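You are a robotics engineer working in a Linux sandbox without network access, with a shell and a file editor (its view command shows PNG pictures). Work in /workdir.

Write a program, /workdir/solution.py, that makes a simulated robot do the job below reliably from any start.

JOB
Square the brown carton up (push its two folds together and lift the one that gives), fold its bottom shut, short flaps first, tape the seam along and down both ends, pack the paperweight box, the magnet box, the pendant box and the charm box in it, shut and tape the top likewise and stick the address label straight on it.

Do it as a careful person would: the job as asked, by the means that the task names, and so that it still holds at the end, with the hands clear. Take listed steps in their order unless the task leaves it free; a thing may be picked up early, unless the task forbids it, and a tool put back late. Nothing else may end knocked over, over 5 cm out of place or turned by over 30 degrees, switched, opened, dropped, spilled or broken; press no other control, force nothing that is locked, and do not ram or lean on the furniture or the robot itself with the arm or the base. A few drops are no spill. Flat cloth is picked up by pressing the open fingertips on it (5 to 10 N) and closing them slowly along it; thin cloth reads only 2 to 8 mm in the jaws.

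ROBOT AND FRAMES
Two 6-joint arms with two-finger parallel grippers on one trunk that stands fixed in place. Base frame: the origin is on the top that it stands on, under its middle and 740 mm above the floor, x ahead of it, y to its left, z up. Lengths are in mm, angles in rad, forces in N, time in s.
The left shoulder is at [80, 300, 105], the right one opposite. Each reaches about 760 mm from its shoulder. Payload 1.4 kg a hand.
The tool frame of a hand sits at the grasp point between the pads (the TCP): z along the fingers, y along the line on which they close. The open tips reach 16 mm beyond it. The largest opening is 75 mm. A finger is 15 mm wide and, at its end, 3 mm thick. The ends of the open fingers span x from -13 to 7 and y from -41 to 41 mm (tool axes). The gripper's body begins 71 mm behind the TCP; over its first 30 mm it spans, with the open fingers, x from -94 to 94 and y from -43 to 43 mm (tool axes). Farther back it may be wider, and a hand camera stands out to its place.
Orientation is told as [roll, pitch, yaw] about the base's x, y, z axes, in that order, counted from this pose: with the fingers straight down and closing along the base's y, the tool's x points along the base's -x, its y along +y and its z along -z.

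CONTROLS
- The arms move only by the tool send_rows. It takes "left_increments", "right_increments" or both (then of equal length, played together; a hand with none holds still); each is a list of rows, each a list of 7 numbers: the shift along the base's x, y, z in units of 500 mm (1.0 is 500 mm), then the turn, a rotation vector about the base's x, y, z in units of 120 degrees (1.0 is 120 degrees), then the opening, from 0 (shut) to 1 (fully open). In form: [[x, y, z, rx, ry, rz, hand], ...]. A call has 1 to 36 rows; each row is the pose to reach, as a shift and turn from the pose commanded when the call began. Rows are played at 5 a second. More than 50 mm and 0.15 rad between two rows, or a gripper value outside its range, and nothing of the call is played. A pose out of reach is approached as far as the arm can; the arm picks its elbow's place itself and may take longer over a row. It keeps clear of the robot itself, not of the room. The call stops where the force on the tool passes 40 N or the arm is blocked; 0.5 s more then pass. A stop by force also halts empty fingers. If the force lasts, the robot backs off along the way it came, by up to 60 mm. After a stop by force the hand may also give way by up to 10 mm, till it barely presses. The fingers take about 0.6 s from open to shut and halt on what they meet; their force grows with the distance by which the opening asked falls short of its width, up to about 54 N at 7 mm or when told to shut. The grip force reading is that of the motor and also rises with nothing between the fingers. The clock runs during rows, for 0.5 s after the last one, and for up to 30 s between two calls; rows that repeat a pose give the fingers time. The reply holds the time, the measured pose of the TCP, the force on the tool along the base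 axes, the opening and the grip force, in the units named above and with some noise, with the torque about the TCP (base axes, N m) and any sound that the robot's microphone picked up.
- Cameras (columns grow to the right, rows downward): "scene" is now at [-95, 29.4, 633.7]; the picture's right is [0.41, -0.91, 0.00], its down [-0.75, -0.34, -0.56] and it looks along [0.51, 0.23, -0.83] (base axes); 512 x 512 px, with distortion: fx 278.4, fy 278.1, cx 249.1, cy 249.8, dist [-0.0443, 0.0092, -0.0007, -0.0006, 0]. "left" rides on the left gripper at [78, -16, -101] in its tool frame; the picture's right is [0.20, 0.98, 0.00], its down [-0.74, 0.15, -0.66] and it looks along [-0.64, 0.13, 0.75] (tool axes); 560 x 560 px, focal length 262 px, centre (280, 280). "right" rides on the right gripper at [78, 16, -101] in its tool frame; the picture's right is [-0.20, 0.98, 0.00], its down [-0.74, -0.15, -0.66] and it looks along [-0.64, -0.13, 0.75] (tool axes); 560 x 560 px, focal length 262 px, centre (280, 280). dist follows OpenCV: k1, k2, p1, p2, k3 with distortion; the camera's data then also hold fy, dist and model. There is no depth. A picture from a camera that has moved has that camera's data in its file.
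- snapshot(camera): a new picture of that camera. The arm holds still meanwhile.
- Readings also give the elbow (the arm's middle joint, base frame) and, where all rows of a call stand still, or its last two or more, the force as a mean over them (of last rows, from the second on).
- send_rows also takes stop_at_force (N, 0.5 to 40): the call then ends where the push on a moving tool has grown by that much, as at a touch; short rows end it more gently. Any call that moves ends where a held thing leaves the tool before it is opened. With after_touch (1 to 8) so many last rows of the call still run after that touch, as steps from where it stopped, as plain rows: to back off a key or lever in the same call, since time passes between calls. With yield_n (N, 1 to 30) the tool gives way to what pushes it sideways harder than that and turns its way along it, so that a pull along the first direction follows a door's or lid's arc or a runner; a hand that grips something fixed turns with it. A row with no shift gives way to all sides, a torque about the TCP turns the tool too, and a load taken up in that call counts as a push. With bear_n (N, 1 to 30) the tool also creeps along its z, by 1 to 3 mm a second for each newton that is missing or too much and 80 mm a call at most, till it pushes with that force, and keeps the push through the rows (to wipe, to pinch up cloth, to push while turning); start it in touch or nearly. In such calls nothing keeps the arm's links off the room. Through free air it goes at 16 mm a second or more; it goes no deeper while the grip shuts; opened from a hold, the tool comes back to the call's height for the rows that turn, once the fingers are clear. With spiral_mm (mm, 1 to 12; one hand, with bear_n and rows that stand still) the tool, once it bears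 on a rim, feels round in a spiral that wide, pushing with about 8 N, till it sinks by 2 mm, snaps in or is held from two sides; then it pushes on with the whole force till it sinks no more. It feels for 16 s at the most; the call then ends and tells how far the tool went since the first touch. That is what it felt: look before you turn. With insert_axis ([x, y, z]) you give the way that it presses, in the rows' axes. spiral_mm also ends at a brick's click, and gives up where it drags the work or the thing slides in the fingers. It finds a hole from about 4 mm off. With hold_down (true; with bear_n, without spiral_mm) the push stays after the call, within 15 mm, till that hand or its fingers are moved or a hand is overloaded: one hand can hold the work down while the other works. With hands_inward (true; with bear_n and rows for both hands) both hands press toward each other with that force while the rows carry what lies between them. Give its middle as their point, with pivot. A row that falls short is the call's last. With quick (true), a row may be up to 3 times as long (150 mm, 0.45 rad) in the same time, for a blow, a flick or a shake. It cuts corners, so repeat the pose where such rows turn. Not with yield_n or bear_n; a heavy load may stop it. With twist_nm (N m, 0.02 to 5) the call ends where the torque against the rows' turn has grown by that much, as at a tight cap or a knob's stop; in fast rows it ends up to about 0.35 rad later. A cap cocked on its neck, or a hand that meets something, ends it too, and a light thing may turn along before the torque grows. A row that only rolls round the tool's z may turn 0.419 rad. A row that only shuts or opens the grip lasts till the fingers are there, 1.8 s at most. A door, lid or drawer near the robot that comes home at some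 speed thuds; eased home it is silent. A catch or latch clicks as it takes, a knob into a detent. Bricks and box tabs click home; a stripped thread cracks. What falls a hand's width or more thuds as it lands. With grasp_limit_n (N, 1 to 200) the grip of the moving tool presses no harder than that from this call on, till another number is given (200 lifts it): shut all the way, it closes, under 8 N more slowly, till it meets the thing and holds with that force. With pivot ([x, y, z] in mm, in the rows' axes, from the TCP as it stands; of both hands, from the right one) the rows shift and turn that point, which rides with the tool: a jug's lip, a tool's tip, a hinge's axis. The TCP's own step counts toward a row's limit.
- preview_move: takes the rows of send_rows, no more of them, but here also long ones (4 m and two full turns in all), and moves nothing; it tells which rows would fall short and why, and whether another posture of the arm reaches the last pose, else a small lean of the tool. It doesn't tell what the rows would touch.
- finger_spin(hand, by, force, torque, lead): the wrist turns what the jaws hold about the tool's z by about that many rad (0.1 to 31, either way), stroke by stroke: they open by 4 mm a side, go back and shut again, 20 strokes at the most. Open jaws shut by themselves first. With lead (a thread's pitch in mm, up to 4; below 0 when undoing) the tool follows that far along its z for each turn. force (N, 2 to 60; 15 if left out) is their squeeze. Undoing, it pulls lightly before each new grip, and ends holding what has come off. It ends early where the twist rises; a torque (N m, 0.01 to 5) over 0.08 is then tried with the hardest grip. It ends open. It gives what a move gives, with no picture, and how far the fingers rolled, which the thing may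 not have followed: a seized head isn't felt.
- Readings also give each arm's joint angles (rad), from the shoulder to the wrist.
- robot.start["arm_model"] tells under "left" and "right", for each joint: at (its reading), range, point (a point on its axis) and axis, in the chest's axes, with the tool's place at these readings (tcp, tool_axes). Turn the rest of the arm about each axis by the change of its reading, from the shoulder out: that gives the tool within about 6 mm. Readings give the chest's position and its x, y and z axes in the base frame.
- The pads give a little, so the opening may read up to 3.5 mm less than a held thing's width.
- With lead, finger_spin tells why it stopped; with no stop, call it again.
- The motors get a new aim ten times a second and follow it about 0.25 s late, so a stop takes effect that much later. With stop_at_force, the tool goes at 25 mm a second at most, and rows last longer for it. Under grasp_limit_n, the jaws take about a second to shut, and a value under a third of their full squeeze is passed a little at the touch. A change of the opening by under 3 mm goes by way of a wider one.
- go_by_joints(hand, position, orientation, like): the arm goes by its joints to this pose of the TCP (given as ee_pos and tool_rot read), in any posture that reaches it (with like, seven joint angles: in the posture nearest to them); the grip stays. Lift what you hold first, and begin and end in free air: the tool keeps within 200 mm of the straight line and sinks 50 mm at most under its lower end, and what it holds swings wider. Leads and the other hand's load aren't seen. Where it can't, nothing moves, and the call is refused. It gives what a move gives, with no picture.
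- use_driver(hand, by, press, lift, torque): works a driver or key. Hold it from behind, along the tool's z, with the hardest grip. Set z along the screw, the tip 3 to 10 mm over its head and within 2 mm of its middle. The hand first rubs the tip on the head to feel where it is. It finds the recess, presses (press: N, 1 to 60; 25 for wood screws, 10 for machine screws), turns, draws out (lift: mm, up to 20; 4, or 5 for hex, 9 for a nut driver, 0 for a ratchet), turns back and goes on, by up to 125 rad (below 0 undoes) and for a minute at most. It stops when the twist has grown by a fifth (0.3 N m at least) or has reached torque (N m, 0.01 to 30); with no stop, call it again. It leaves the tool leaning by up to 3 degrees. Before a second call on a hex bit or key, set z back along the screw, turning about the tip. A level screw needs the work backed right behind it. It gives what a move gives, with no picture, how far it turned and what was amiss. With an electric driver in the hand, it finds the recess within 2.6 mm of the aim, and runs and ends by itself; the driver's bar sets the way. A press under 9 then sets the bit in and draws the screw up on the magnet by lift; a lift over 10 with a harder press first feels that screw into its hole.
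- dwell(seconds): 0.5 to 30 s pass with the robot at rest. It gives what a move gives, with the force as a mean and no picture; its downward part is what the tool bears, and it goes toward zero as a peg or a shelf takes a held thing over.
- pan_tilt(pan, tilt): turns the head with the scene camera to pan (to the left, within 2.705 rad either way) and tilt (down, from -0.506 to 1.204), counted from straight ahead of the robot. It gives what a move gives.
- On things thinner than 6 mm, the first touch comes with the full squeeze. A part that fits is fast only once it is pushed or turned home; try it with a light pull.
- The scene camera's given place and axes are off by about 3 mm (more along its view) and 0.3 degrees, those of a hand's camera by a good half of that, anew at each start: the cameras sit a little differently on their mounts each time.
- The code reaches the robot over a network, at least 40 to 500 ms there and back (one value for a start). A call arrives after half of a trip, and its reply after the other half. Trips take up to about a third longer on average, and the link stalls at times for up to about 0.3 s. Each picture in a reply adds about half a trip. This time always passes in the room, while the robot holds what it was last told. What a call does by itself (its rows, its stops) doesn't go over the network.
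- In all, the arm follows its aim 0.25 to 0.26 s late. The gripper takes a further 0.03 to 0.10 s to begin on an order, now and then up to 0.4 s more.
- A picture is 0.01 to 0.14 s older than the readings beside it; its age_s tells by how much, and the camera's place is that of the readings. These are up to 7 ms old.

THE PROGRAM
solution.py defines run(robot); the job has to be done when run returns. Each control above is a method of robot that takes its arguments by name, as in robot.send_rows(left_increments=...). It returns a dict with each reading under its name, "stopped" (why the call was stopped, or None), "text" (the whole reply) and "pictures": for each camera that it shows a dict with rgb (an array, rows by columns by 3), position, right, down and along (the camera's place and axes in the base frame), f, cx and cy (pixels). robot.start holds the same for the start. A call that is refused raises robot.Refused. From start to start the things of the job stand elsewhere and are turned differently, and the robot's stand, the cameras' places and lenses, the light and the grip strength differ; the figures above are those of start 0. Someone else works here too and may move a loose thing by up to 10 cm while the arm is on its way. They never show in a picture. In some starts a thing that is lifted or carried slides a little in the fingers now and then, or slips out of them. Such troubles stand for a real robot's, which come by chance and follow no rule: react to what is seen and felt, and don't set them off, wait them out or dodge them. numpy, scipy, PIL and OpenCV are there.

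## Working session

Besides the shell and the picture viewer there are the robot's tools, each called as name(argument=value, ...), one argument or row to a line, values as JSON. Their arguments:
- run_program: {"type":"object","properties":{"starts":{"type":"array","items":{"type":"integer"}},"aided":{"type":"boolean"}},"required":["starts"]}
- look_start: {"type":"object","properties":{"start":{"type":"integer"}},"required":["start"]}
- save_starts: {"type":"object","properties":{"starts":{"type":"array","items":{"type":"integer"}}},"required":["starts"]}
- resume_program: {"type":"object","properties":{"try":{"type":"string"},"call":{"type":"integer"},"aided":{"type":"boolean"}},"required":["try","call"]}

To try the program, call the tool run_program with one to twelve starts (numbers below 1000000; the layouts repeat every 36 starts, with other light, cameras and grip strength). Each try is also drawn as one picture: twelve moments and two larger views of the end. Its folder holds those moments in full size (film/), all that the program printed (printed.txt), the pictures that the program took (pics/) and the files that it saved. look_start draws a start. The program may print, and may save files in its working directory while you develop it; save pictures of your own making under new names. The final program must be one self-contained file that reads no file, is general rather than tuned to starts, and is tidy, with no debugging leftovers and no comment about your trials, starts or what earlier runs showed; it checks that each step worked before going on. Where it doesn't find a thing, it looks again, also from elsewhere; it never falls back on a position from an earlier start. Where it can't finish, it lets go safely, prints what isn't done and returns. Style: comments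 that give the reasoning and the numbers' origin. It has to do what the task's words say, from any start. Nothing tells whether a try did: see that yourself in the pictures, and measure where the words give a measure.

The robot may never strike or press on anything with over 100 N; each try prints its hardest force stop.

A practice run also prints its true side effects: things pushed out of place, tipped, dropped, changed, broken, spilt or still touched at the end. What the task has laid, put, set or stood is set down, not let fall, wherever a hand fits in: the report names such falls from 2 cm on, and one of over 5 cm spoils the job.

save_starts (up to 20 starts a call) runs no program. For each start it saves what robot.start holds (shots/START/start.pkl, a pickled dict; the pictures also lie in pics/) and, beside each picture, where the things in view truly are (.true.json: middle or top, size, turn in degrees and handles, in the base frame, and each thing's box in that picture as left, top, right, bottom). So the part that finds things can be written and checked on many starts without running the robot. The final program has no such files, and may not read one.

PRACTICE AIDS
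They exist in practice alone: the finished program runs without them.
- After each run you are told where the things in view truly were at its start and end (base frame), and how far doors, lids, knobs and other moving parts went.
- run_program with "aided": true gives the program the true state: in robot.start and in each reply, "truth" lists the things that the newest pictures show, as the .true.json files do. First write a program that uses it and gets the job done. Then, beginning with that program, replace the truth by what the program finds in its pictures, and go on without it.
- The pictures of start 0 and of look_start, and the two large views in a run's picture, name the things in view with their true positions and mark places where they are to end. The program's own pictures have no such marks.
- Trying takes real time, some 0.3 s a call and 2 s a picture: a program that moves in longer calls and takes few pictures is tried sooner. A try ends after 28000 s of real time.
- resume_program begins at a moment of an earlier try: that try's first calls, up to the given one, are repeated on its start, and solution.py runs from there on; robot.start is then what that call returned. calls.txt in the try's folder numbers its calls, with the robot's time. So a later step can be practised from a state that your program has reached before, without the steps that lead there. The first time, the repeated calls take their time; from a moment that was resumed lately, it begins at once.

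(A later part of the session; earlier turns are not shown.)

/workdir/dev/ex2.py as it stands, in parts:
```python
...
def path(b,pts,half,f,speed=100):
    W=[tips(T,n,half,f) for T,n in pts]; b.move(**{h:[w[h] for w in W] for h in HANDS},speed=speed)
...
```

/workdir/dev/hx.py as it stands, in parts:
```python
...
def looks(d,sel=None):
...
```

```bash
cd /workdir && cat dev/hx.py dev/plan.py dev/sm.sh dev/lg.sh dev/v.py dev/ed.py
```

```text
"""harness for the full program: records pictures with truth, checkpoints"""
from dv import *
import dv
from PIL import Image
def record():
    look=Eyes.look
    def f(self,camera):
        p=look(self,camera); r=self.arms.robot
        d={k:v for k,v in p.__dict__.items() if k!='log'}; d.update(truth=dict(r.fresh),all=dict(r.T),n=r.n,tag=[x.name for x in traceback.extract_stack()[:-1] if '/src/' in x.filename],tool={h:chain(h,self.arms.joints(h))[:2] for h in HANDS})
        pickle.dump(d,open('looks.pkl','ab')); return p
    Eyes.look=f
def rundirs(run): return sorted(glob.glob(f'/workdir/runs/{int(run):03d}_*'),key=lambda d:int(d.split('start')[-1]))
def looks(d,sel=None):
    out=[]; F=[f for f in sorted(glob.glob(d+'/pics/*.png'),key=lambda f:int(os.path.basename(f).split('_')[0])) if not os.path.basename(f).startswith('000')]
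    with open(d+'/looks.pkl','rb') as fh:
        for i,f in enumerate(F):
            try: m=pickle.load(fh)
            except EOFError: break
            assert m['camera'] in f,(f,m['camera'])
            if sel and not sel(m): continue
            p=Picture.__new__(Picture); p.__dict__.update(m); p.file=f; p.i=i; p.rgb=np.array(Image.open(f).convert('RGB'))
            p.log=np.log(cv2.GaussianBlur(p.rgb.astype(np.float32),(0,0),.6)+4); out.append(p)
    return out
def outline(p,parts,col=(0,255,0),im=None,z=1):
    im=cv2.resize(p.rgb,None,fx=z,fy=z,interpolation=cv2.INTER_CUBIC) if im is None else im
    for part in parts: cv2.polylines(im,[cv2.convexHull(((p.pixels(part)*z-.5)*16).astype(np.int32))],True,col,1,cv2.LINE_AA,4)
    return im
def sheet(ims,cols=4,size=400,out='/workdir/pics/m.png',names=None):
    ims=[cv2.resize(a,(size,int(size*a.shape[0]/a.shape[1])),interpolation=cv2.INTER_AREA if a.shape[1]>size else cv2.INTER_CUBIC) for a in ims]; h=max(a.shape[0] for a in ims); cols=min(cols,len(ims))
    S=np.zeros((h*((len(ims)+cols-1)//cols),size*cols,3),np.uint8)
    for i,a in enumerate(ims):
        if names: cv2.putText(a,str(names[i]),(3,14),0,.5,(255,0,255),1)
        S[i//cols*h:i//cols*h+a.shape[0],i%cols*size:i%cols*size+size]=a
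    Image.fromarray(S).save(out)
"""planning mock: perfect tracking, things are where they are thought to be; reports clearances per step"""
import sys; sys.path.insert(0,'/workdir/dev')
import dv; from dv import *
import json
def layout(s):
    T={}
    for f in sorted(glob.glob(f'/workdir/shots/{s}/pics/*.true.json'))+sorted(glob.glob(f'/workdir/shots/{s+36}/pics/*.true.json')):
        J=json.load(open(f)); J=J if isinstance(J,list) else J['things']
        for t in J: T.setdefault(t['name'].replace('brown carton ',''),t)
    for d in glob.glob(f'/workdir/runs/080_start{s}'):
        with open(d+'/looks.pkl','rb') as fh:
            try:
                while True: A=pickle.load(fh)['all']
            except EOFError: pass
        for k,t in A.items(): T.setdefault(k,t)
    P={}; g=lambda k,d=0: vec(*T[k]['centre'][:2],T[k]['yaw']*DEG+d)
    t=T['inside']; a=t['yaw']*DEG; P['carton']=np.r_[(vec(*t['top'][:2],0)-45.5*heading(a-np.pi/2)+70*heading(a))[:2],a]
    P['gun']=g('red tape gun'); P['label']=g('address label',-np.pi/2)
    for n in GOODS: P[n]=g(n)
    P['board']=g('goods board') if 'goods board' in T else np.mean([P[n] for n in GOODS],0)
    y=P['gun'][1]; table=(max(395,5*int((P['gun'][0]+200)/5)),)+((-365,920) if y>300 else (-770,520) if y>50 else (-925,375))
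    return P,table
class Fake:
    class Refused(Exception): pass
    def __init__(s,n):
        s.start=pickle.load(open(f'/workdir/shots/{n}/start.pkl','rb')); s.r={k:v for k,v in s.start.items() if k not in('pictures',)}; s.r['time']=0; s.n=0
        s.pose={h:(vec(*s.r[h+'_ee_pos']),Rotation.from_euler('xyz',s.r[h+'_tool_rot']).as_matrix()@POINTING_DOWN) for h in HANDS}
    def send_rows(s,**k):
        for h in HANDS:
            if h+'_increments' in k:
                r=np.array(k[h+'_increments'][-1]); p,R=s.pose[h]; p,R=s.pose[h]=p+500*r[:3],turn(r[3:6]*120*DEG)@R
                s.r[h+'_ee_pos']=list(p); s.r[h+'_tool_rot']=Rotation.from_matrix(R@POINTING_DOWN).as_euler('xyz'); s.r[h+'_gripper_width']=max(75*r[6],2); n=len(k[h+'_increments'])
        s.r['time']+=n/5+.8; s.n+=1; return dict(s.r,text='heard: rip' ,stopped=None)
def mock(n,verbose=False,upto=99):
    dv.STIFFNESS[:]=1e12; b=Bench(Fake(n)); P,b.table=layout(n); worst={}
    def chk(c,what):
        if not c and ('slide' in what or 'into place' in what): raise Trouble(what)
    dv.check=chk; dv.gun_slip=lambda b:np.zeros(4); b.see=lambda name,*c,**k:b.pose[name]; b.confirm=lambda *a,**k:None
    for k,p in P.items(): b.note(k,p)
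    play=b.arms.play
    def spy(rows):
        A=b.arms; fn=[f.name for f in traceback.extract_stack() if '/src/' in f.filename and 'a_core' not in f.filename]; tr=any(f.name=='travel' for f in traceback.extract_stack())
        names=['table','behind','fixed','self','column']+list(A.blocks); N=len(next(iter(rows.values())))
        for i in list(range(N-1,-1,-2)):
            for h in rows:
                o=HANDS[h=='left']; q,g=rows[h][i]; fx=np.vstack([MAST_BALLS,A.balls(o,*(rows[o][i] if o in rows else (A.sent[o],)))])
                c=dict(zip(names,A.clearances(h,q,fx,g))); c['limit']=200*min((q-LOW).min(),(HIGH-q).min()); B=A.balls(h,q,g)
                c['table']=(B[len(A.held[h])+10:-3,2]-B[len(A.held[h])+10:-3,3]).min()
                for k,v in c.items():
                    if not tr and (k=='carton' or (k in GOODS+('board',) and fn[-1] in('drag','pick_up','pack_one')) or (k=='gun' and 'gun' in ''.join(fn)) or (k=='label' and fn[-1]=='stick_label')): continue
                    key=(fn[-1]+'*'*tr,h[0],k[:5]); worst[key]=min(worst.get(key,99),v)
        play(rows)
    b.arms.play=spy; b.arms.travel(**PARK) if 0 else None
    b.arms.move(**{h:b.arms.aim[h].but(50*UP) for h in HANDS}) if 0 else None
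    b.arms.play=play; b.arms.move(**PARK,by_joints=True); b.arms.play=spy; out=[]; t0=time.process_time()
    for i,(name,f) in enumerate(STEPS[1:upto],1):
        worst.clear(); err=''
        try: f(b)
        except Trouble as e: err=' !!'+[x.name for x in traceback.extract_tb(e.__traceback__) if 'a_core' not in x.filename][-1]+': '+str(e)
        bad=' '.join(f'{k[0]}.{k[1]}.{k[2]}={v:.0f}' for k,v in worst.items() if v<LIM)
        if verbose: print(i,f.__name__,round(b.arms.reply['time']),b.arms.robot.n,round(time.process_time()-t0),b.pose['carton'][:2].round(),bad,err)
        elif bad or err: out.append(f'[{i}] {bad}{err}')
        if err: break
    if not verbose: print(n,*out,flush=True)
    return b
LIM=float(os.environ.get('LIM',8))
if __name__=='__main__':
    S=[int(x) for x in sys.argv[1:]]
    for n in S: mock(n,len(S)==1,int(os.environ.get('UPTO',99)))
#!/bin/bash
# sm.sh RUN : one summary per start
for d in $(ls -d /workdir/runs/$(printf %03d $1)_start* | sort -t t -k3 -n); do echo "## $(basename $d) $(grep CHECKPOINT $d/log.txt | awk '{printf "%s:%s ",$4,$(NF-4)}')"; grep -E "FAILED|^END|>>" $d/log.txt | grep -v -E "heard: (rip|snap)" | cut -c1-${W:-220}; done
#!/bin/bash
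# lg.sh RUN START [FROMSTEP] [TOSTEP] : log section
f=$(ls -d /workdir/runs/$(printf %03d $1)_start$2)/log.txt
awk -v a=${3:-0} -v b=${4:-99} '/^==== STEP/{s=$3} s>=a&&s<=b' $f | cut -c1-${W:-200}
"""v.py RUN START call[,call..] [crop] : pictures of those calls with the fitted/true outlines"""
import sys; sys.path.insert(0,'/workdir/dev')
from drv import *
def get(run,start,calls):
    d=f'/workdir/runs/{int(run):03d}_start{start}'; L=looks(d,lambda m:m['n'] in calls); return L
def crop(p,parts,im,z,pad=25):
    u=p.pixels(np.vstack(parts))*z; a=np.maximum(u.min(0)-pad*z,0).astype(int); b=(u.max(0)+pad*z).astype(int); s=max(b-a); return im[a[1]:a[1]+s,a[0]:a[0]+s].copy()
if __name__=='__main__':
    run,start,calls=sys.argv[1:4]; L=get(run,start,[int(c) for c in calls.split(',')])
    ims=[p.rgb if p.camera!='scene' or len(sys.argv)>4 else p.rgb[90:400,95:405].copy() for p in L]
    sheet(ims,cols=3,size=500,names=[f'{p.n} {p.camera}' for p in L])
"""tiny exact-replace helper: from ed import *; R(file, old, new)"""
import glob
def R(f,old,new,n=1):
    p=glob.glob(f'/workdir/src/{f}*.py')[0] if len(f)==1 else f; s=open(p).read()
    assert s.count(old)==n,(f,s.count(old),old); open(p,'w').write(s.replace(old,new))
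```

```bash
cd /workdir && cat dev/dv.py; ls runs | tail -30; W=190 dev/lg.sh 87 13 12 14 | head -120
```

```text
"""dev harness: loads src/*.py into this namespace; checkpoints, truth"""
import glob,pickle,sys,os,time,traceback
for _f in sorted(glob.glob('/workdir/src/[a-z]_*.py')): exec(compile(open(_f).read(),_f,'exec'),globals())
np.set_printoptions(precision=1,suppress=True,linewidth=220)
class Spy:
    def __init__(s,robot,n=0,T=None):
        s._r=robot; s.start=robot.start; s.Refused=robot.Refused; s.n=n; s.T=T or {}; s.fresh={}; s.note(robot.start)
    def note(s,r):
        if r.get('pictures') or r is s.start:
            s.fresh={t['name'].replace('brown carton ',''):t for t in r.get('truth',[]) or []}; s.T.update(s.fresh)
    def __getattr__(s,name):
        def f(**kw):
            r=getattr(s._r,name)(**kw); s.n+=1; s.note(r)
            ex=[l for l in r['text'].split('\n') if l and not l.startswith(('time','left_','right_','chest','head pan','left joints','right joints','stops so')) and 'changed by as much' not in l and name!='snapshot']
            if ex: print('  >>',s.n,' | '.join(ex)[:300])
            return r
        return f
def begin(robot,cls,resume=None):
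    sys.stdout=open('log.txt','w',buffering=1)
    if resume:
        d=glob.glob(f'/workdir/runs/{int(resume[0]):03d}_*')[0]
        st=pickle.load(open(f'{d}/ck_{resume[1]}.pkl','rb'))
        spy=Spy(robot,st.pop('_n'),st.pop('_T')); b=cls.__new__(cls); b.__dict__.update(dict(offset={h:np.zeros(6) for h in HANDS},held=dict.fromkeys(HANDS,np.zeros((0,4))),blocks={},shift={h:np.zeros(3) for h in HANDS})); b.__dict__.update(st); b.robot=spy; BASE.update({h:NOMINAL_BASE[h]+b.shift[h] for h in HANDS})
    else: b=cls(Spy(robot))
    return b
def ck(b,name):
    d={k:v for k,v in b.__dict__.items() if k!='robot' and not callable(v)}; d['_n']=b.robot.n; d['_T']=b.robot.T
    pickle.dump(d,open(f'ck_{name}.pkl','wb')); print('CHECKPOINT',name,'call',b.robot.n,'t',b.reply['time'])
def show(b,*hs,tag=''):
    for h in hs or HANDS:
        a=b.aim[h]; p=b.point(h,a.at)
        print(f' [{b.robot.n}] {tag} {h[0]} at',p,'off',p-a.p,turn_of(b.axes(h)@a.R.T)/DEG,'F',b.force(h),'gap',b.gap(h))
def snap(b,cam='scene'): return b.robot.snapshot(camera=cam)['pictures'][cam]
def angles(b,tag='',cam='scene'):
    snap(b,cam); T=b.robot.fresh
    c=T.get('brown carton',{})
    print('   ANG',tag,' '.join(''.join(x[0] for x in k.split()[:2])+f"={t['now']:.0f}" for k,t in sorted(T.items()) if 'now' in t),'| front',c.get('centre'),c.get('yaw'),c.get('tilt'),'inside',T.get('inside',{}).get('top'),T.get('inside',{}).get('yaw'))
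def tr(b,*names,cam='scene'):
    if cam: snap(b,cam)
    for k,t in b.robot.fresh.items():
        if any(n in k for n in names): print('   ',k,{a:v for a,v in t.items() if a not in('name','box','size','moves','shut_open')})
def guard(f):
    def g(robot):
        try: f(robot)
        except Exception: traceback.print_exc(file=sys.stdout)
    return g
def fixcam(c,h,off,q=None):
    """hand picture's camera corrected by joint offsets (tool pose recovered from the camera's own data)"""
    s=1 if h=='left' else -1
    M=np.column_stack([unit(vec(s*.2,.98,0)),unit(vec(-.74,s*.15,-.66)),unit(vec(-.64,s*.13,.75))]); M=Rotation.from_matrix(M).as_matrix()
    A=np.column_stack([c['right'],c['down'],c['along']]); R=A@M.T; o=vec(78,-16*s,-101); p=np.array(c['position'])-R@o
    q=joints_for(h,p,R)[0]; p2,R2=chain(h,q+off)[:2]; A2=R2@M
    return dict(c,position=p2+R2@o,right=A2[:,0],down=A2[:,1],along=A2[:,2])
075_start13
076_start13
077_start13
078_start13
079_start13
080_start0
080_start1
080_start10
080_start13
080_start16
080_start17
080_start18
080_start22
080_start29
080_start3
080_start32
080_start34
081_start0
081_start1
081_start13
082_start1
082_start13
082_start2
083_start13
084_start13
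085_start1
085_start13
085_start2
086_start13
087_start13
==== STEP 12 taping the top
363 648s pick_up:12 L [210 471 111] off[-1 -3 -1] 0d F[-2 -2 -1] g60
366 SEE pick_up:13 gun [210. 457.] [192.] ov 0.93 | true [212.0, 459.0, 29.0] -168.0 tilt 0
367 651s pick_up:16 L [241 479 86] off[-4 -4 -1] 1d F[-3 -2 -2] g60
368 652s pick_up:17 L [245 483 66] off[-0 0 4] 1d F[-1 1 1] g60
369 653s pick_up:17 L [245 483 66] off[-0 0 4] 1d F[-0 0 1] g60
370 654s pick_up:18 L [247 484 16] off[2 2 4] 1d F[-0 0 2] g60
371 656s pick_up:21 L [245 483 11] off[1 1 3] 1d F[0 -0 1] g60
372 658s pick_up:22 L [245 483 11] off[1 1 3] 1d F[-1 0 3] g22
373 659s take_gun:49 L [246 483 117] off[0 0 -5] 0d F[0 0 -6] g22
374 662s hold_shut:111 R [355 -12 179] off[-1 -1 5] 0d F[-2 -2 -1] g75
375 663s hold_shut:112 R [355 -11 164] off[-0 -1 2] 0d F[2 0 1] g75
376 664s hold_shut:112 R [355 -11 164] off[-1 -1 2] 0d F[0 0 1] g75
377 668s hold_shut:113 R [346 -16 95] off[-10 -6 -9] 3d F[-0 1 14] g52
379 SEE hold_shut:116 carton [296. -22.] [11. 90. 90. 90.  1.] ov 0.97 | true [295. -21.  52.] a=10 ez=[ -0.  -0. 100.] th=88 bt=90 ft=90 rt=91
380 676s roll_tape:141 L [154 -49 151] off[6 0 7] 1d F[-1 1 -4] g22
383 679s roll_tape:143 L [160 -50 53] off[1 -2 7] 1d F[0 0 -2] g22
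384 680s roll_tape:143 L [160 -49 46] off[2 -3 7] 1d F[1 0 -2] g22
  >> 385 heard: rip, snap, rip
385 682s roll_tape:146 L [186 -47 48] off[3 -3 2] 1d F[-7 -3 -6] g22 R [345 -15 95] off[-12 -5 -9] 3d F[-1 0 15] g52
  >> 386 heard: snap, rip, rip
386 685s roll_tape:149 L [186 -46 90] off[1 -3 -4] 0d F[-8 -2 -6] g22
387 686s roll_tape:158 L [221 -42 127] off[36 1 23] 8d F[-1 1 -8] g22
  >> 388 heard: rip
388 688s roll_tape:163 L [230 -26 110] off[7 9 -9] 3d F[-0 2 2] g22 R [346 -16 95] off[-10 -6 -9] 3d F[-2 0 14] g52
  >> 389 heard: rip
389 690s roll_tape:166 L [249 -29 109] off[5 3 -1] 2d F[-3 -0 2] g22
390 693s let_go_of_top:122 R [381 -138 167] off[1 -1 -7] 1d F[0 -0 -3] g52
  >> 391 heard: rip, rip, rip, rip
391 698s roll_tape:170 L [359 -14 110] off[15 -1 -1] 4d F[-6 0 0] g22
392 700s roll_tape:172 R [246 -56 137] off[-0 -0 3] 0d F[2 2 2] g30
393 702s roll_tape:173 R [237 -71 102] off[-10 -15 -2] 4d F[0 -1 15] g30
  >> 394 heard: rip
394 704s roll_tape:174 L [394 -4 110] off[1 -1 -0] 2d F[-7 1 1] g22
395 708s roll_tape:178 L [428  1 79] off[4 -2 7] 2d F[0 -0 -3] g22
  >> 396 heard: rip
396 710s roll_tape:181 L [402  3 80] off[-6 3 0] 2d F[8 1 -5] g22 R [238 -72 101] off[-9 -15 -3] 4d F[-6 -2 17] g30
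  >> 397 heard: rip, snap, rip
397 715s roll_tape:183 L [400  0 33] off[-3 2 -4] 2d F[10 1 -4] g22
  >> 398 heard: snap
398 716s roll_tape:189 L [400 -0 40] off[-2 1 -2] 3d F[12 1 -4] g22
399 718s roll_tape:192 L [407 -3 43] off[4 -2 1] 2d F[-4 1 -4] g22 R [236 -71 102] off[-11 -15 -2] 4d F[-2 -2 17] g30
400 720s roll_tape:194 L [433  5 147] off[6 1 -7] 0d F[-0 -1 -6] g22
401 722s let_go_of_top:122 R [271 -185 171] off[-0 -1 -3] 1d F[-1 1 -1] g30
404 728s put_gun:69 L [249 485 118] off[3 2 6] 2d F[2 2 -2] g22
405 730s put_gun:70 L [248 487 38] off[3 4 6] 1d F[-0 0 -4] g22
406 731s put_gun:70 L [244 483 33] off[1 3 1] 1d F[2 1 -3] g22
407 733s put_gun:71 L [244 484 16] off[1 4 6] 1d F[0 1 -1] g22
408 734s put_gun:73 L [244 483 15] off[1 4 3] 1d F[1 1 0] g22
409 736s put_gun:74 L [244 482 14] off[1 3 2] 1d F[1 0 1] g60
410 737s put_gun:76 L [244 482 107] off[-1 -0 -5] 1d F[-0 -2 -3] g60
413 SEE put_gun:77 gun [206. 457.] [193.] ov 0.95 | true [208.0, 459.0, 29.0] -168.0 tilt 0
415 SEE tape:203 carton [297. -22.] [11. 89. 89. 90.  2.] ov 0.97 | true [295. -21.  52.] a=10 ez=[ -0.  -0. 100.] th=88 bt=90 ft=90 rt=91
CHECKPOINT before step 13 sticking the label on call 416 t 742.8 cpu 7
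==== STEP 13 sticking the label on
417 SEE stick_label:275 carton [297. -22.] [11. 88. 89. 90.  2.] ov 0.97 | true [295. -21.  52.] a=10 ez=[ -0.  -0. 100.] th=88 bt=90 ft=90 rt=91
418 747s stick_label:288 R [327 -416 227] off[-3 4 -3] 1d F[-1 0 -4] g30
419 749s stick_label:288 L [301 389 153] off[-2 -0 -1] 11d F[0 -3 -2] g30
421 SEE stick_label:289 label [275. 311.] [32.] ov 0.88 | true [277.0, 312.0, 75.0] 121.0 tilt 0
422 751s stick_label:291 L [301 387 105] off[-0 1 3] 1d F[0 1 2] g30
423 752s stick_label:291 L [301 386 101] off[-0 1 3] 1d F[-0 -0 1] g30
424 754s stick_label:292 L [316 361 71] off[-2 2 -3] 1d F[1 3 0] g30
425 755s stick_label:293 L [305 352 72] off[0 1 -2] 1d F[1 2 0] g30
426 756s stick_label:293 L [305 351 73] off[-0 1 -3] 1d F[1 2 0] g30
427 757s stick_label:294 L [305 352 79] off[0 2 4] 1d F[-1 3 2] g0
428 761s stick_label:295 L [305 350 210] off[0 0 -5] 16d F[0 -1 -3] g0
429 765s stick_label:297 L [341  3 209] off[3 1 5] 1d F[0 0 2] g0
430 766s stick_label:298 L [341  1 158] off[2 -0 4] 1d F[1 0 2] g0
431 767s stick_label:298 L [339  2 154] off[2 0 4] 1d F[1 0 2] g0
432 769s stick_label:299 L [340  2 125] off[3 0 4] 1d F[2 -1 0] g0
433 773s stick_label:308 R [263 -31 155] off[-0 -2 1] 1d F[1 -0 -0] g30
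434 775s stick_label:309 R [258 -38 101] off[-5 -10 -3] 3d F[2 1 7] g29
435 777s stick_label:310 L [339  2 123] off[3 0 2] 0d F[0 0 0] g14
436 781s stick_label:311 L [375 27 198] off[0 -1 -7] 1d F[2 -2 -2] g14
437 784s stick_label:313 R [280 -31 100] off[-8 -7 -4] 3d F[1 2 7] g29
438 787s stick_label:313 R [306 -26 100] off[-7 -7 -4] 3d F[1 0 7] g29
439 789s stick_label:313 R [330 -21 99] off[-6 -7 -5] 3d F[2 1 9] g29
440 791s stick_label:314 R [336 -15 175] off[-0 -0 1] 1d F[-4 -4 -4] g30
441 794s stick_label:315 L [331 418 226] off[1 -2 -4] 1d F[-2 -1 -4] g14
442 798s stick_label:315 R [331 -418 230] off[1 2 -0] 1d F[-0 -0 0] g30
CHECKPOINT before step 14 putting the board and the gun back call 443 t 799.6 cpu 8
==== STEP 14 putting the board and the gun back
445 803s find:84 L [331 419 227] off[1 -1 -3] 1d F[0 -0 -2] g14
446 804s find:84 R [331 -418 230] off[1 2 -0] 1d F[1 -0 1] g30
453 821s find:82 L [204 112 274] off[0 1 1] 1d F[1 0 1] g75
455 827s find:84 L [330 419 229] off[-0 -1 -1] 1d F[-3 -2 -2] g75
456 831s find:82 R [300 -220 249] off[-0 -0 2] 1d F[0 0 -0] g72
458 836s find:84 R [331 -418 229] off[1 2 -1] 0d F[-2 1 -2] g72
465 855s find:82 L [251 471 244] off[0 -1 3] 2d F[0 -0 2] g75
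467 859s find:82 L [127 556 176] off[-3 -2 1] 1d F[-2 -4 -1] g75
469 861s find:84 L [330 421 230] off[0 1 -0] 1d F[1 1 3] g75
470 863s find:82 R [120 -499 148] off[0 1 5] 1d F[-0 1 1] g72
472 866s find:82 R [189 -411 163] off[-2 -1 2] 1d F[-0 -1 -0] g72
474 868s find:84 R [330 -421 227] off[0 -1 -3] 1d F[-1 0 -3] g72
480 SEE shove_carton:326 carton [297. -22.] [10.  0. 76. 90.  2.] ov 0.57 | true [295. -21.  52.] a=10 ez=[ -0.  -0. 100.] th=88 bt=90 ft=90 rt=91
481 887s shove_carton:338 R [330 -420 228] off[0 -0 -2] 1d F[1 -1 -0] g72
482 890s shove_carton:338 L [281 77 129] off[2 2 4] 1d F[0 1 0] g75
483 892s shove_carton:339 L [280 55 52] off[-3 5 -3] 1d F[-2 3 -2] g75
484 894s shove_carton:340 L [281 17 53] off[-3 7 -2] 1d F[-2 4 -0] g75
485 895s shove_carton:340 L [283 10 53] off[-3 7 -2] 1d F[-2 5 -1] g75
486 896s shove_carton:341 L [276 50 138] off[-1 0 -7] 1d F[-1 -0 -3] g75
488 903s find:84 L [332 418 224] off[2 -2 -6] 1d F[0 -1 -2] g75
489 904s find:84 R [330 -420 229] off[0 -0 -1] 1d F[0 -1 0] g72
496 918s find:82 L [376 121 261] off[-2 1 4] 1d F[1 0 1] g75
498 923s find:84 L [329 416 224] off[-1 -4 -6] 2d F[2 1 1] g75
499 926s find:82 R [209 -281 193] off[-0 -1 0] 2d F[-1 1 1] g72
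501 929s find:84 R [329 -417 225] off[-1 3 -5] 1d F[-2 1 -4] g72
508 946s find:82 L [176 425 216] off[2 -2 2] 1d F[-2 -2 -0] g75
510 950s find:82 L [219 450 274] off[0 1 0] 1d F[2 -0 2] g75
512 954s find:84 L [328 419 228] off[-2 -1 -2] 1d F[-0 -1 -1] g75
513 958s find:82 R [208 -446 204] off[-0 1 -0] 1d F[0 -2 0] g72
515 966s find:82 R [313 -504 196] off[-1 0 4] 1d F[1 -0 1] g72
517 970s find:84 R [329 -419 225] off[-1 1 -5] 2d F[2 -2 1] g72
523 SEE shove_carton:326 carton [301. -70.] [10. -7. 76. 90.  1.] ov 0.62 | true [300. -69.  53.] a=10 ez=[ -0.  -0. 100.] th=88 bt=90 ft=90 rt=91
525 SEE tidy_up:350 gun [207. 458.] [192.] ov 0.80 | true [208.0, 459.0, 29.0] -168.0 tilt 0
526 983s pick_up:12 L [212 477 115] off[3 0 3] 1d F[-1 -2 0] g60
528 SEE pick_up:13 gun [207. 457.] [193.] ov 0.93 | true [208.0, 459.0, 29.0] -168.0 tilt 0
529 985s pick_up:16 L [236 481 86] off[-5 -3 -1] 1d F[-4 -1 -1] g60
530 986s pick_up:17 L [242 485 66] off[0 2 4] 1d F[-1 -0 1] g60
531 987s pick_up:17 L [242 483 65] off[0 1 3] 0d F[2 2 1] g60
```

```bash
cd /workdir && python3 - <<'E'
import sys; sys.path.insert(0,'dev')
from drv import *
L=looks('/workdir/runs/087_start13')
for k,t in L[-1].all.items(): print(k,{a:v for a,v in t.items() if a not in('name','box','moves')})
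print([(p.n,p.camera,p.tag[-2:]) for p in L if 410<p.n<446])
E
ls runs/087_start13 runs/087_start13/film; cat runs/087_start13/printed.txt | tail -20
```

```text
brown carton {'centre': [316.0, -139.0, 52.0], 'size': [200.0, 101.0, 4.0], 'yaw': -170.0, 'tilt': 90, 'foot_top_z': [2.0, 103.0]}
paperweight box {'centre': [327.0, 17.0, 27.0], 'size': [54.0, 54.0, 40.0], 'yaw': -163.0, 'tilt': 0, 'foot_top_z': [7.0, 47.0]}
inside {'top': [306.0, -28.0, 8.0], 'size': [188.0, 128.0], 'yaw': -175.0}
magnet box {'centre': [273.0, 2.0, 26.0], 'size': [54.0, 54.0, 40.0], 'yaw': -163.0, 'tilt': 5, 'foot_top_z': [4.0, 48.0]}
pendant box {'centre': [347.0, -50.0, 27.0], 'size': [54.0, 54.0, 40.0], 'yaw': 11.0, 'tilt': 0, 'foot_top_z': [7.0, 47.0]}
charm box {'centre': [293.0, -62.0, 26.0], 'size': [54.0, 54.0, 40.0], 'yaw': 102.0, 'tilt': 4, 'foot_top_z': [4.0, 48.0]}
address label {'centre': [304.0, -73.0, 105.0], 'size': [76.0, 114.0, 0.0], 'yaw': 97.0, 'tilt': 1, 'foot_top_z': [105.0, 105.0]}
left bottom flap {'centre': [361.0, -10.0, 6.0], 'handles': [[329.0, 5.0, 5.0]], 'axis': [-0.22, 0.98, 0.0], 'pivot': [396.0, -3.0, 6.0], 'now': 89.7, 'shut_open': [90.0, 0.0]}
label feeder {'centre': [255.0, 299.0, 38.0], 'size': [120.0, 118.0, 75.0], 'yaw': 121.0, 'tilt': 0, 'foot_top_z': [0.0, 75.0]}
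front bottom flap {'centre': [309.0, -104.0, 2.0], 'handles': [[336.0, -71.0, 2.0]], 'axis': [0.98, 0.18, 0.0], 'pivot': [316.0, -139.0, 2.0], 'now': 90.0, 'shut_open': [90.0, 0.0]}
left wall {'centre': [401.0, -50.0, 52.0], 'axis': [0.0, 0.0, -1.0], 'pivot': [384.0, 18.0, 52.0], 'now': 87.8, 'shut_open': [90.0, 0.0]}
left top flap {'centre': [366.0, -58.0, 99.0], 'handles': [[339.0, -64.0, 99.0]], 'axis': [0.22, -0.98, 0.0], 'pivot': [401.0, -50.0, 99.0], 'now': 90.0, 'shut_open': [90.0, 0.0]}
front top flap {'centre': [309.0, -104.0, 103.0], 'handles': [[305.0, -77.0, 103.0]], 'axis': [-0.98, -0.18, 0.0], 'pivot': [316.0, -139.0, 103.0], 'now': 90.3, 'shut_open': [90.0, 0.0]}
red tape gun {'centre': [210.0, 118.0, 29.0], 'size': [307.0, 125.0, 58.0], 'yaw': -176.0, 'tilt': 0, 'foot_top_z': [0.0, 58.0], 'handles': [[302.0, 142.0, 29.0]]}
back bottom flap {'centre': [291.0, -34.0, 2.0], 'handles': [[264.0, -67.0, 2.0]], 'axis': [-0.98, -0.18, 0.0], 'pivot': [285.0, 1.0, 2.0], 'now': 90.0, 'shut_open': [90.0, 0.0]}
back wall {'centre': [285.0, 1.0, 52.0], 'axis': [0.0, 0.0, -1.0], 'pivot': [187.0, -19.0, 52.0], 'now': 92.2, 'shut_open': [90.0, 0.0]}
back top flap {'centre': [291.0, -34.0, 103.0], 'handles': [[296.0, -61.0, 103.0]], 'axis': [0.98, 0.18, 0.0], 'pivot': [285.0, 1.0, 103.0], 'now': 90.1, 'shut_open': [90.0, 0.0]}
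goods board {'centre': [186.0, -572.0, 4.0], 'size': [200.0, 200.0, 8.0], 'yaw': -132.0, 'tilt': 0, 'foot_top_z': [0.0, 8.0]}
right top flap {'centre': [235.0, -80.0, 99.0], 'handles': [[262.0, -74.0, 98.0]], 'axis': [-0.22, 0.98, 0.0], 'pivot': [200.0, -87.0, 99.0], 'now': 91.1, 'shut_open': [90.0, 0.0]}
right bottom flap {'centre': [261.0, -63.0, 6.0], 'handles': [[290.0, -43.0, 6.0]], 'axis': [0.96, -0.28, 0.0], 'pivot': [252.0, -97.0, 6.0], 'now': 89.9, 'shut_open': [90.0, 0.0]}
right wall {'centre': [200.0, -87.0, 52.0], 'axis': [0.0, 0.0, -1.0], 'pivot': [217.0, -155.0, 52.0], 'now': 87.8, 'shut_open': [90.0, 0.0]}
leaflet {'centre': [-192.0, -141.0, 133.0], 'size': [420.0, 193.0, 265.0], 'yaw': 93.0, 'tilt': 0, 'foot_top_z': [0.0, 265.0]}
teal t-shirt {'centre': [-269.0, -504.0, 37.0], 'corners': [[-199.0, -589.0, 13.0], [-214.0, -441.0, 25.0], [-340.0, -415.0, 10.0], [-304.0, -579.0, 7.0]], 'top_z': 119.0, 'own_corners': [[-204.0, -501.0, 5.0], [-259.0, -496.0, 6.0], [-305.0, -405.0, 5.0], [-216.0, -577.0, 5.0]], 'lies_open': 0.18, 'neck': [-336.0, -492.0, 6.0]}
cream shirt basket {'centre': [-263.0, -490.0, 30.0], 'size': [226.0, 186.0, 60.0], 'yaw': 90.0, 'tilt': 0, 'foot_top_z': [0.0, 60.0]}
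[(412, 'scene', ['see', 'look']), (413, 'left', ['see', 'look']), (415, 'scene', ['see', 'look']), (417, 'scene', ['see', 'look']), (420, 'scene', ['see', 'look']), (421, 'left', ['see', 'look']), (444, 'scene', ['see', 'look'])]
runs/087_start13:
calls.txt
ck_1013.6.pkl
ck_576.6.pkl
ck_600.5.pkl
ck_644.8.pkl
ck_742.8.pkl
ck_799.6.pkl
film
film.png
log.txt
looks.pkl
pics
printed.txt
solution.py

runs/087_start13/film:
00_0s.png
01_111s.png
02_287s.png
03_541s.png
04_670s.png
05_789s.png
06_842s.png
07_897s.png
08_931s.png
09_977s.png
10_1008s.png
11_1015s.png
```

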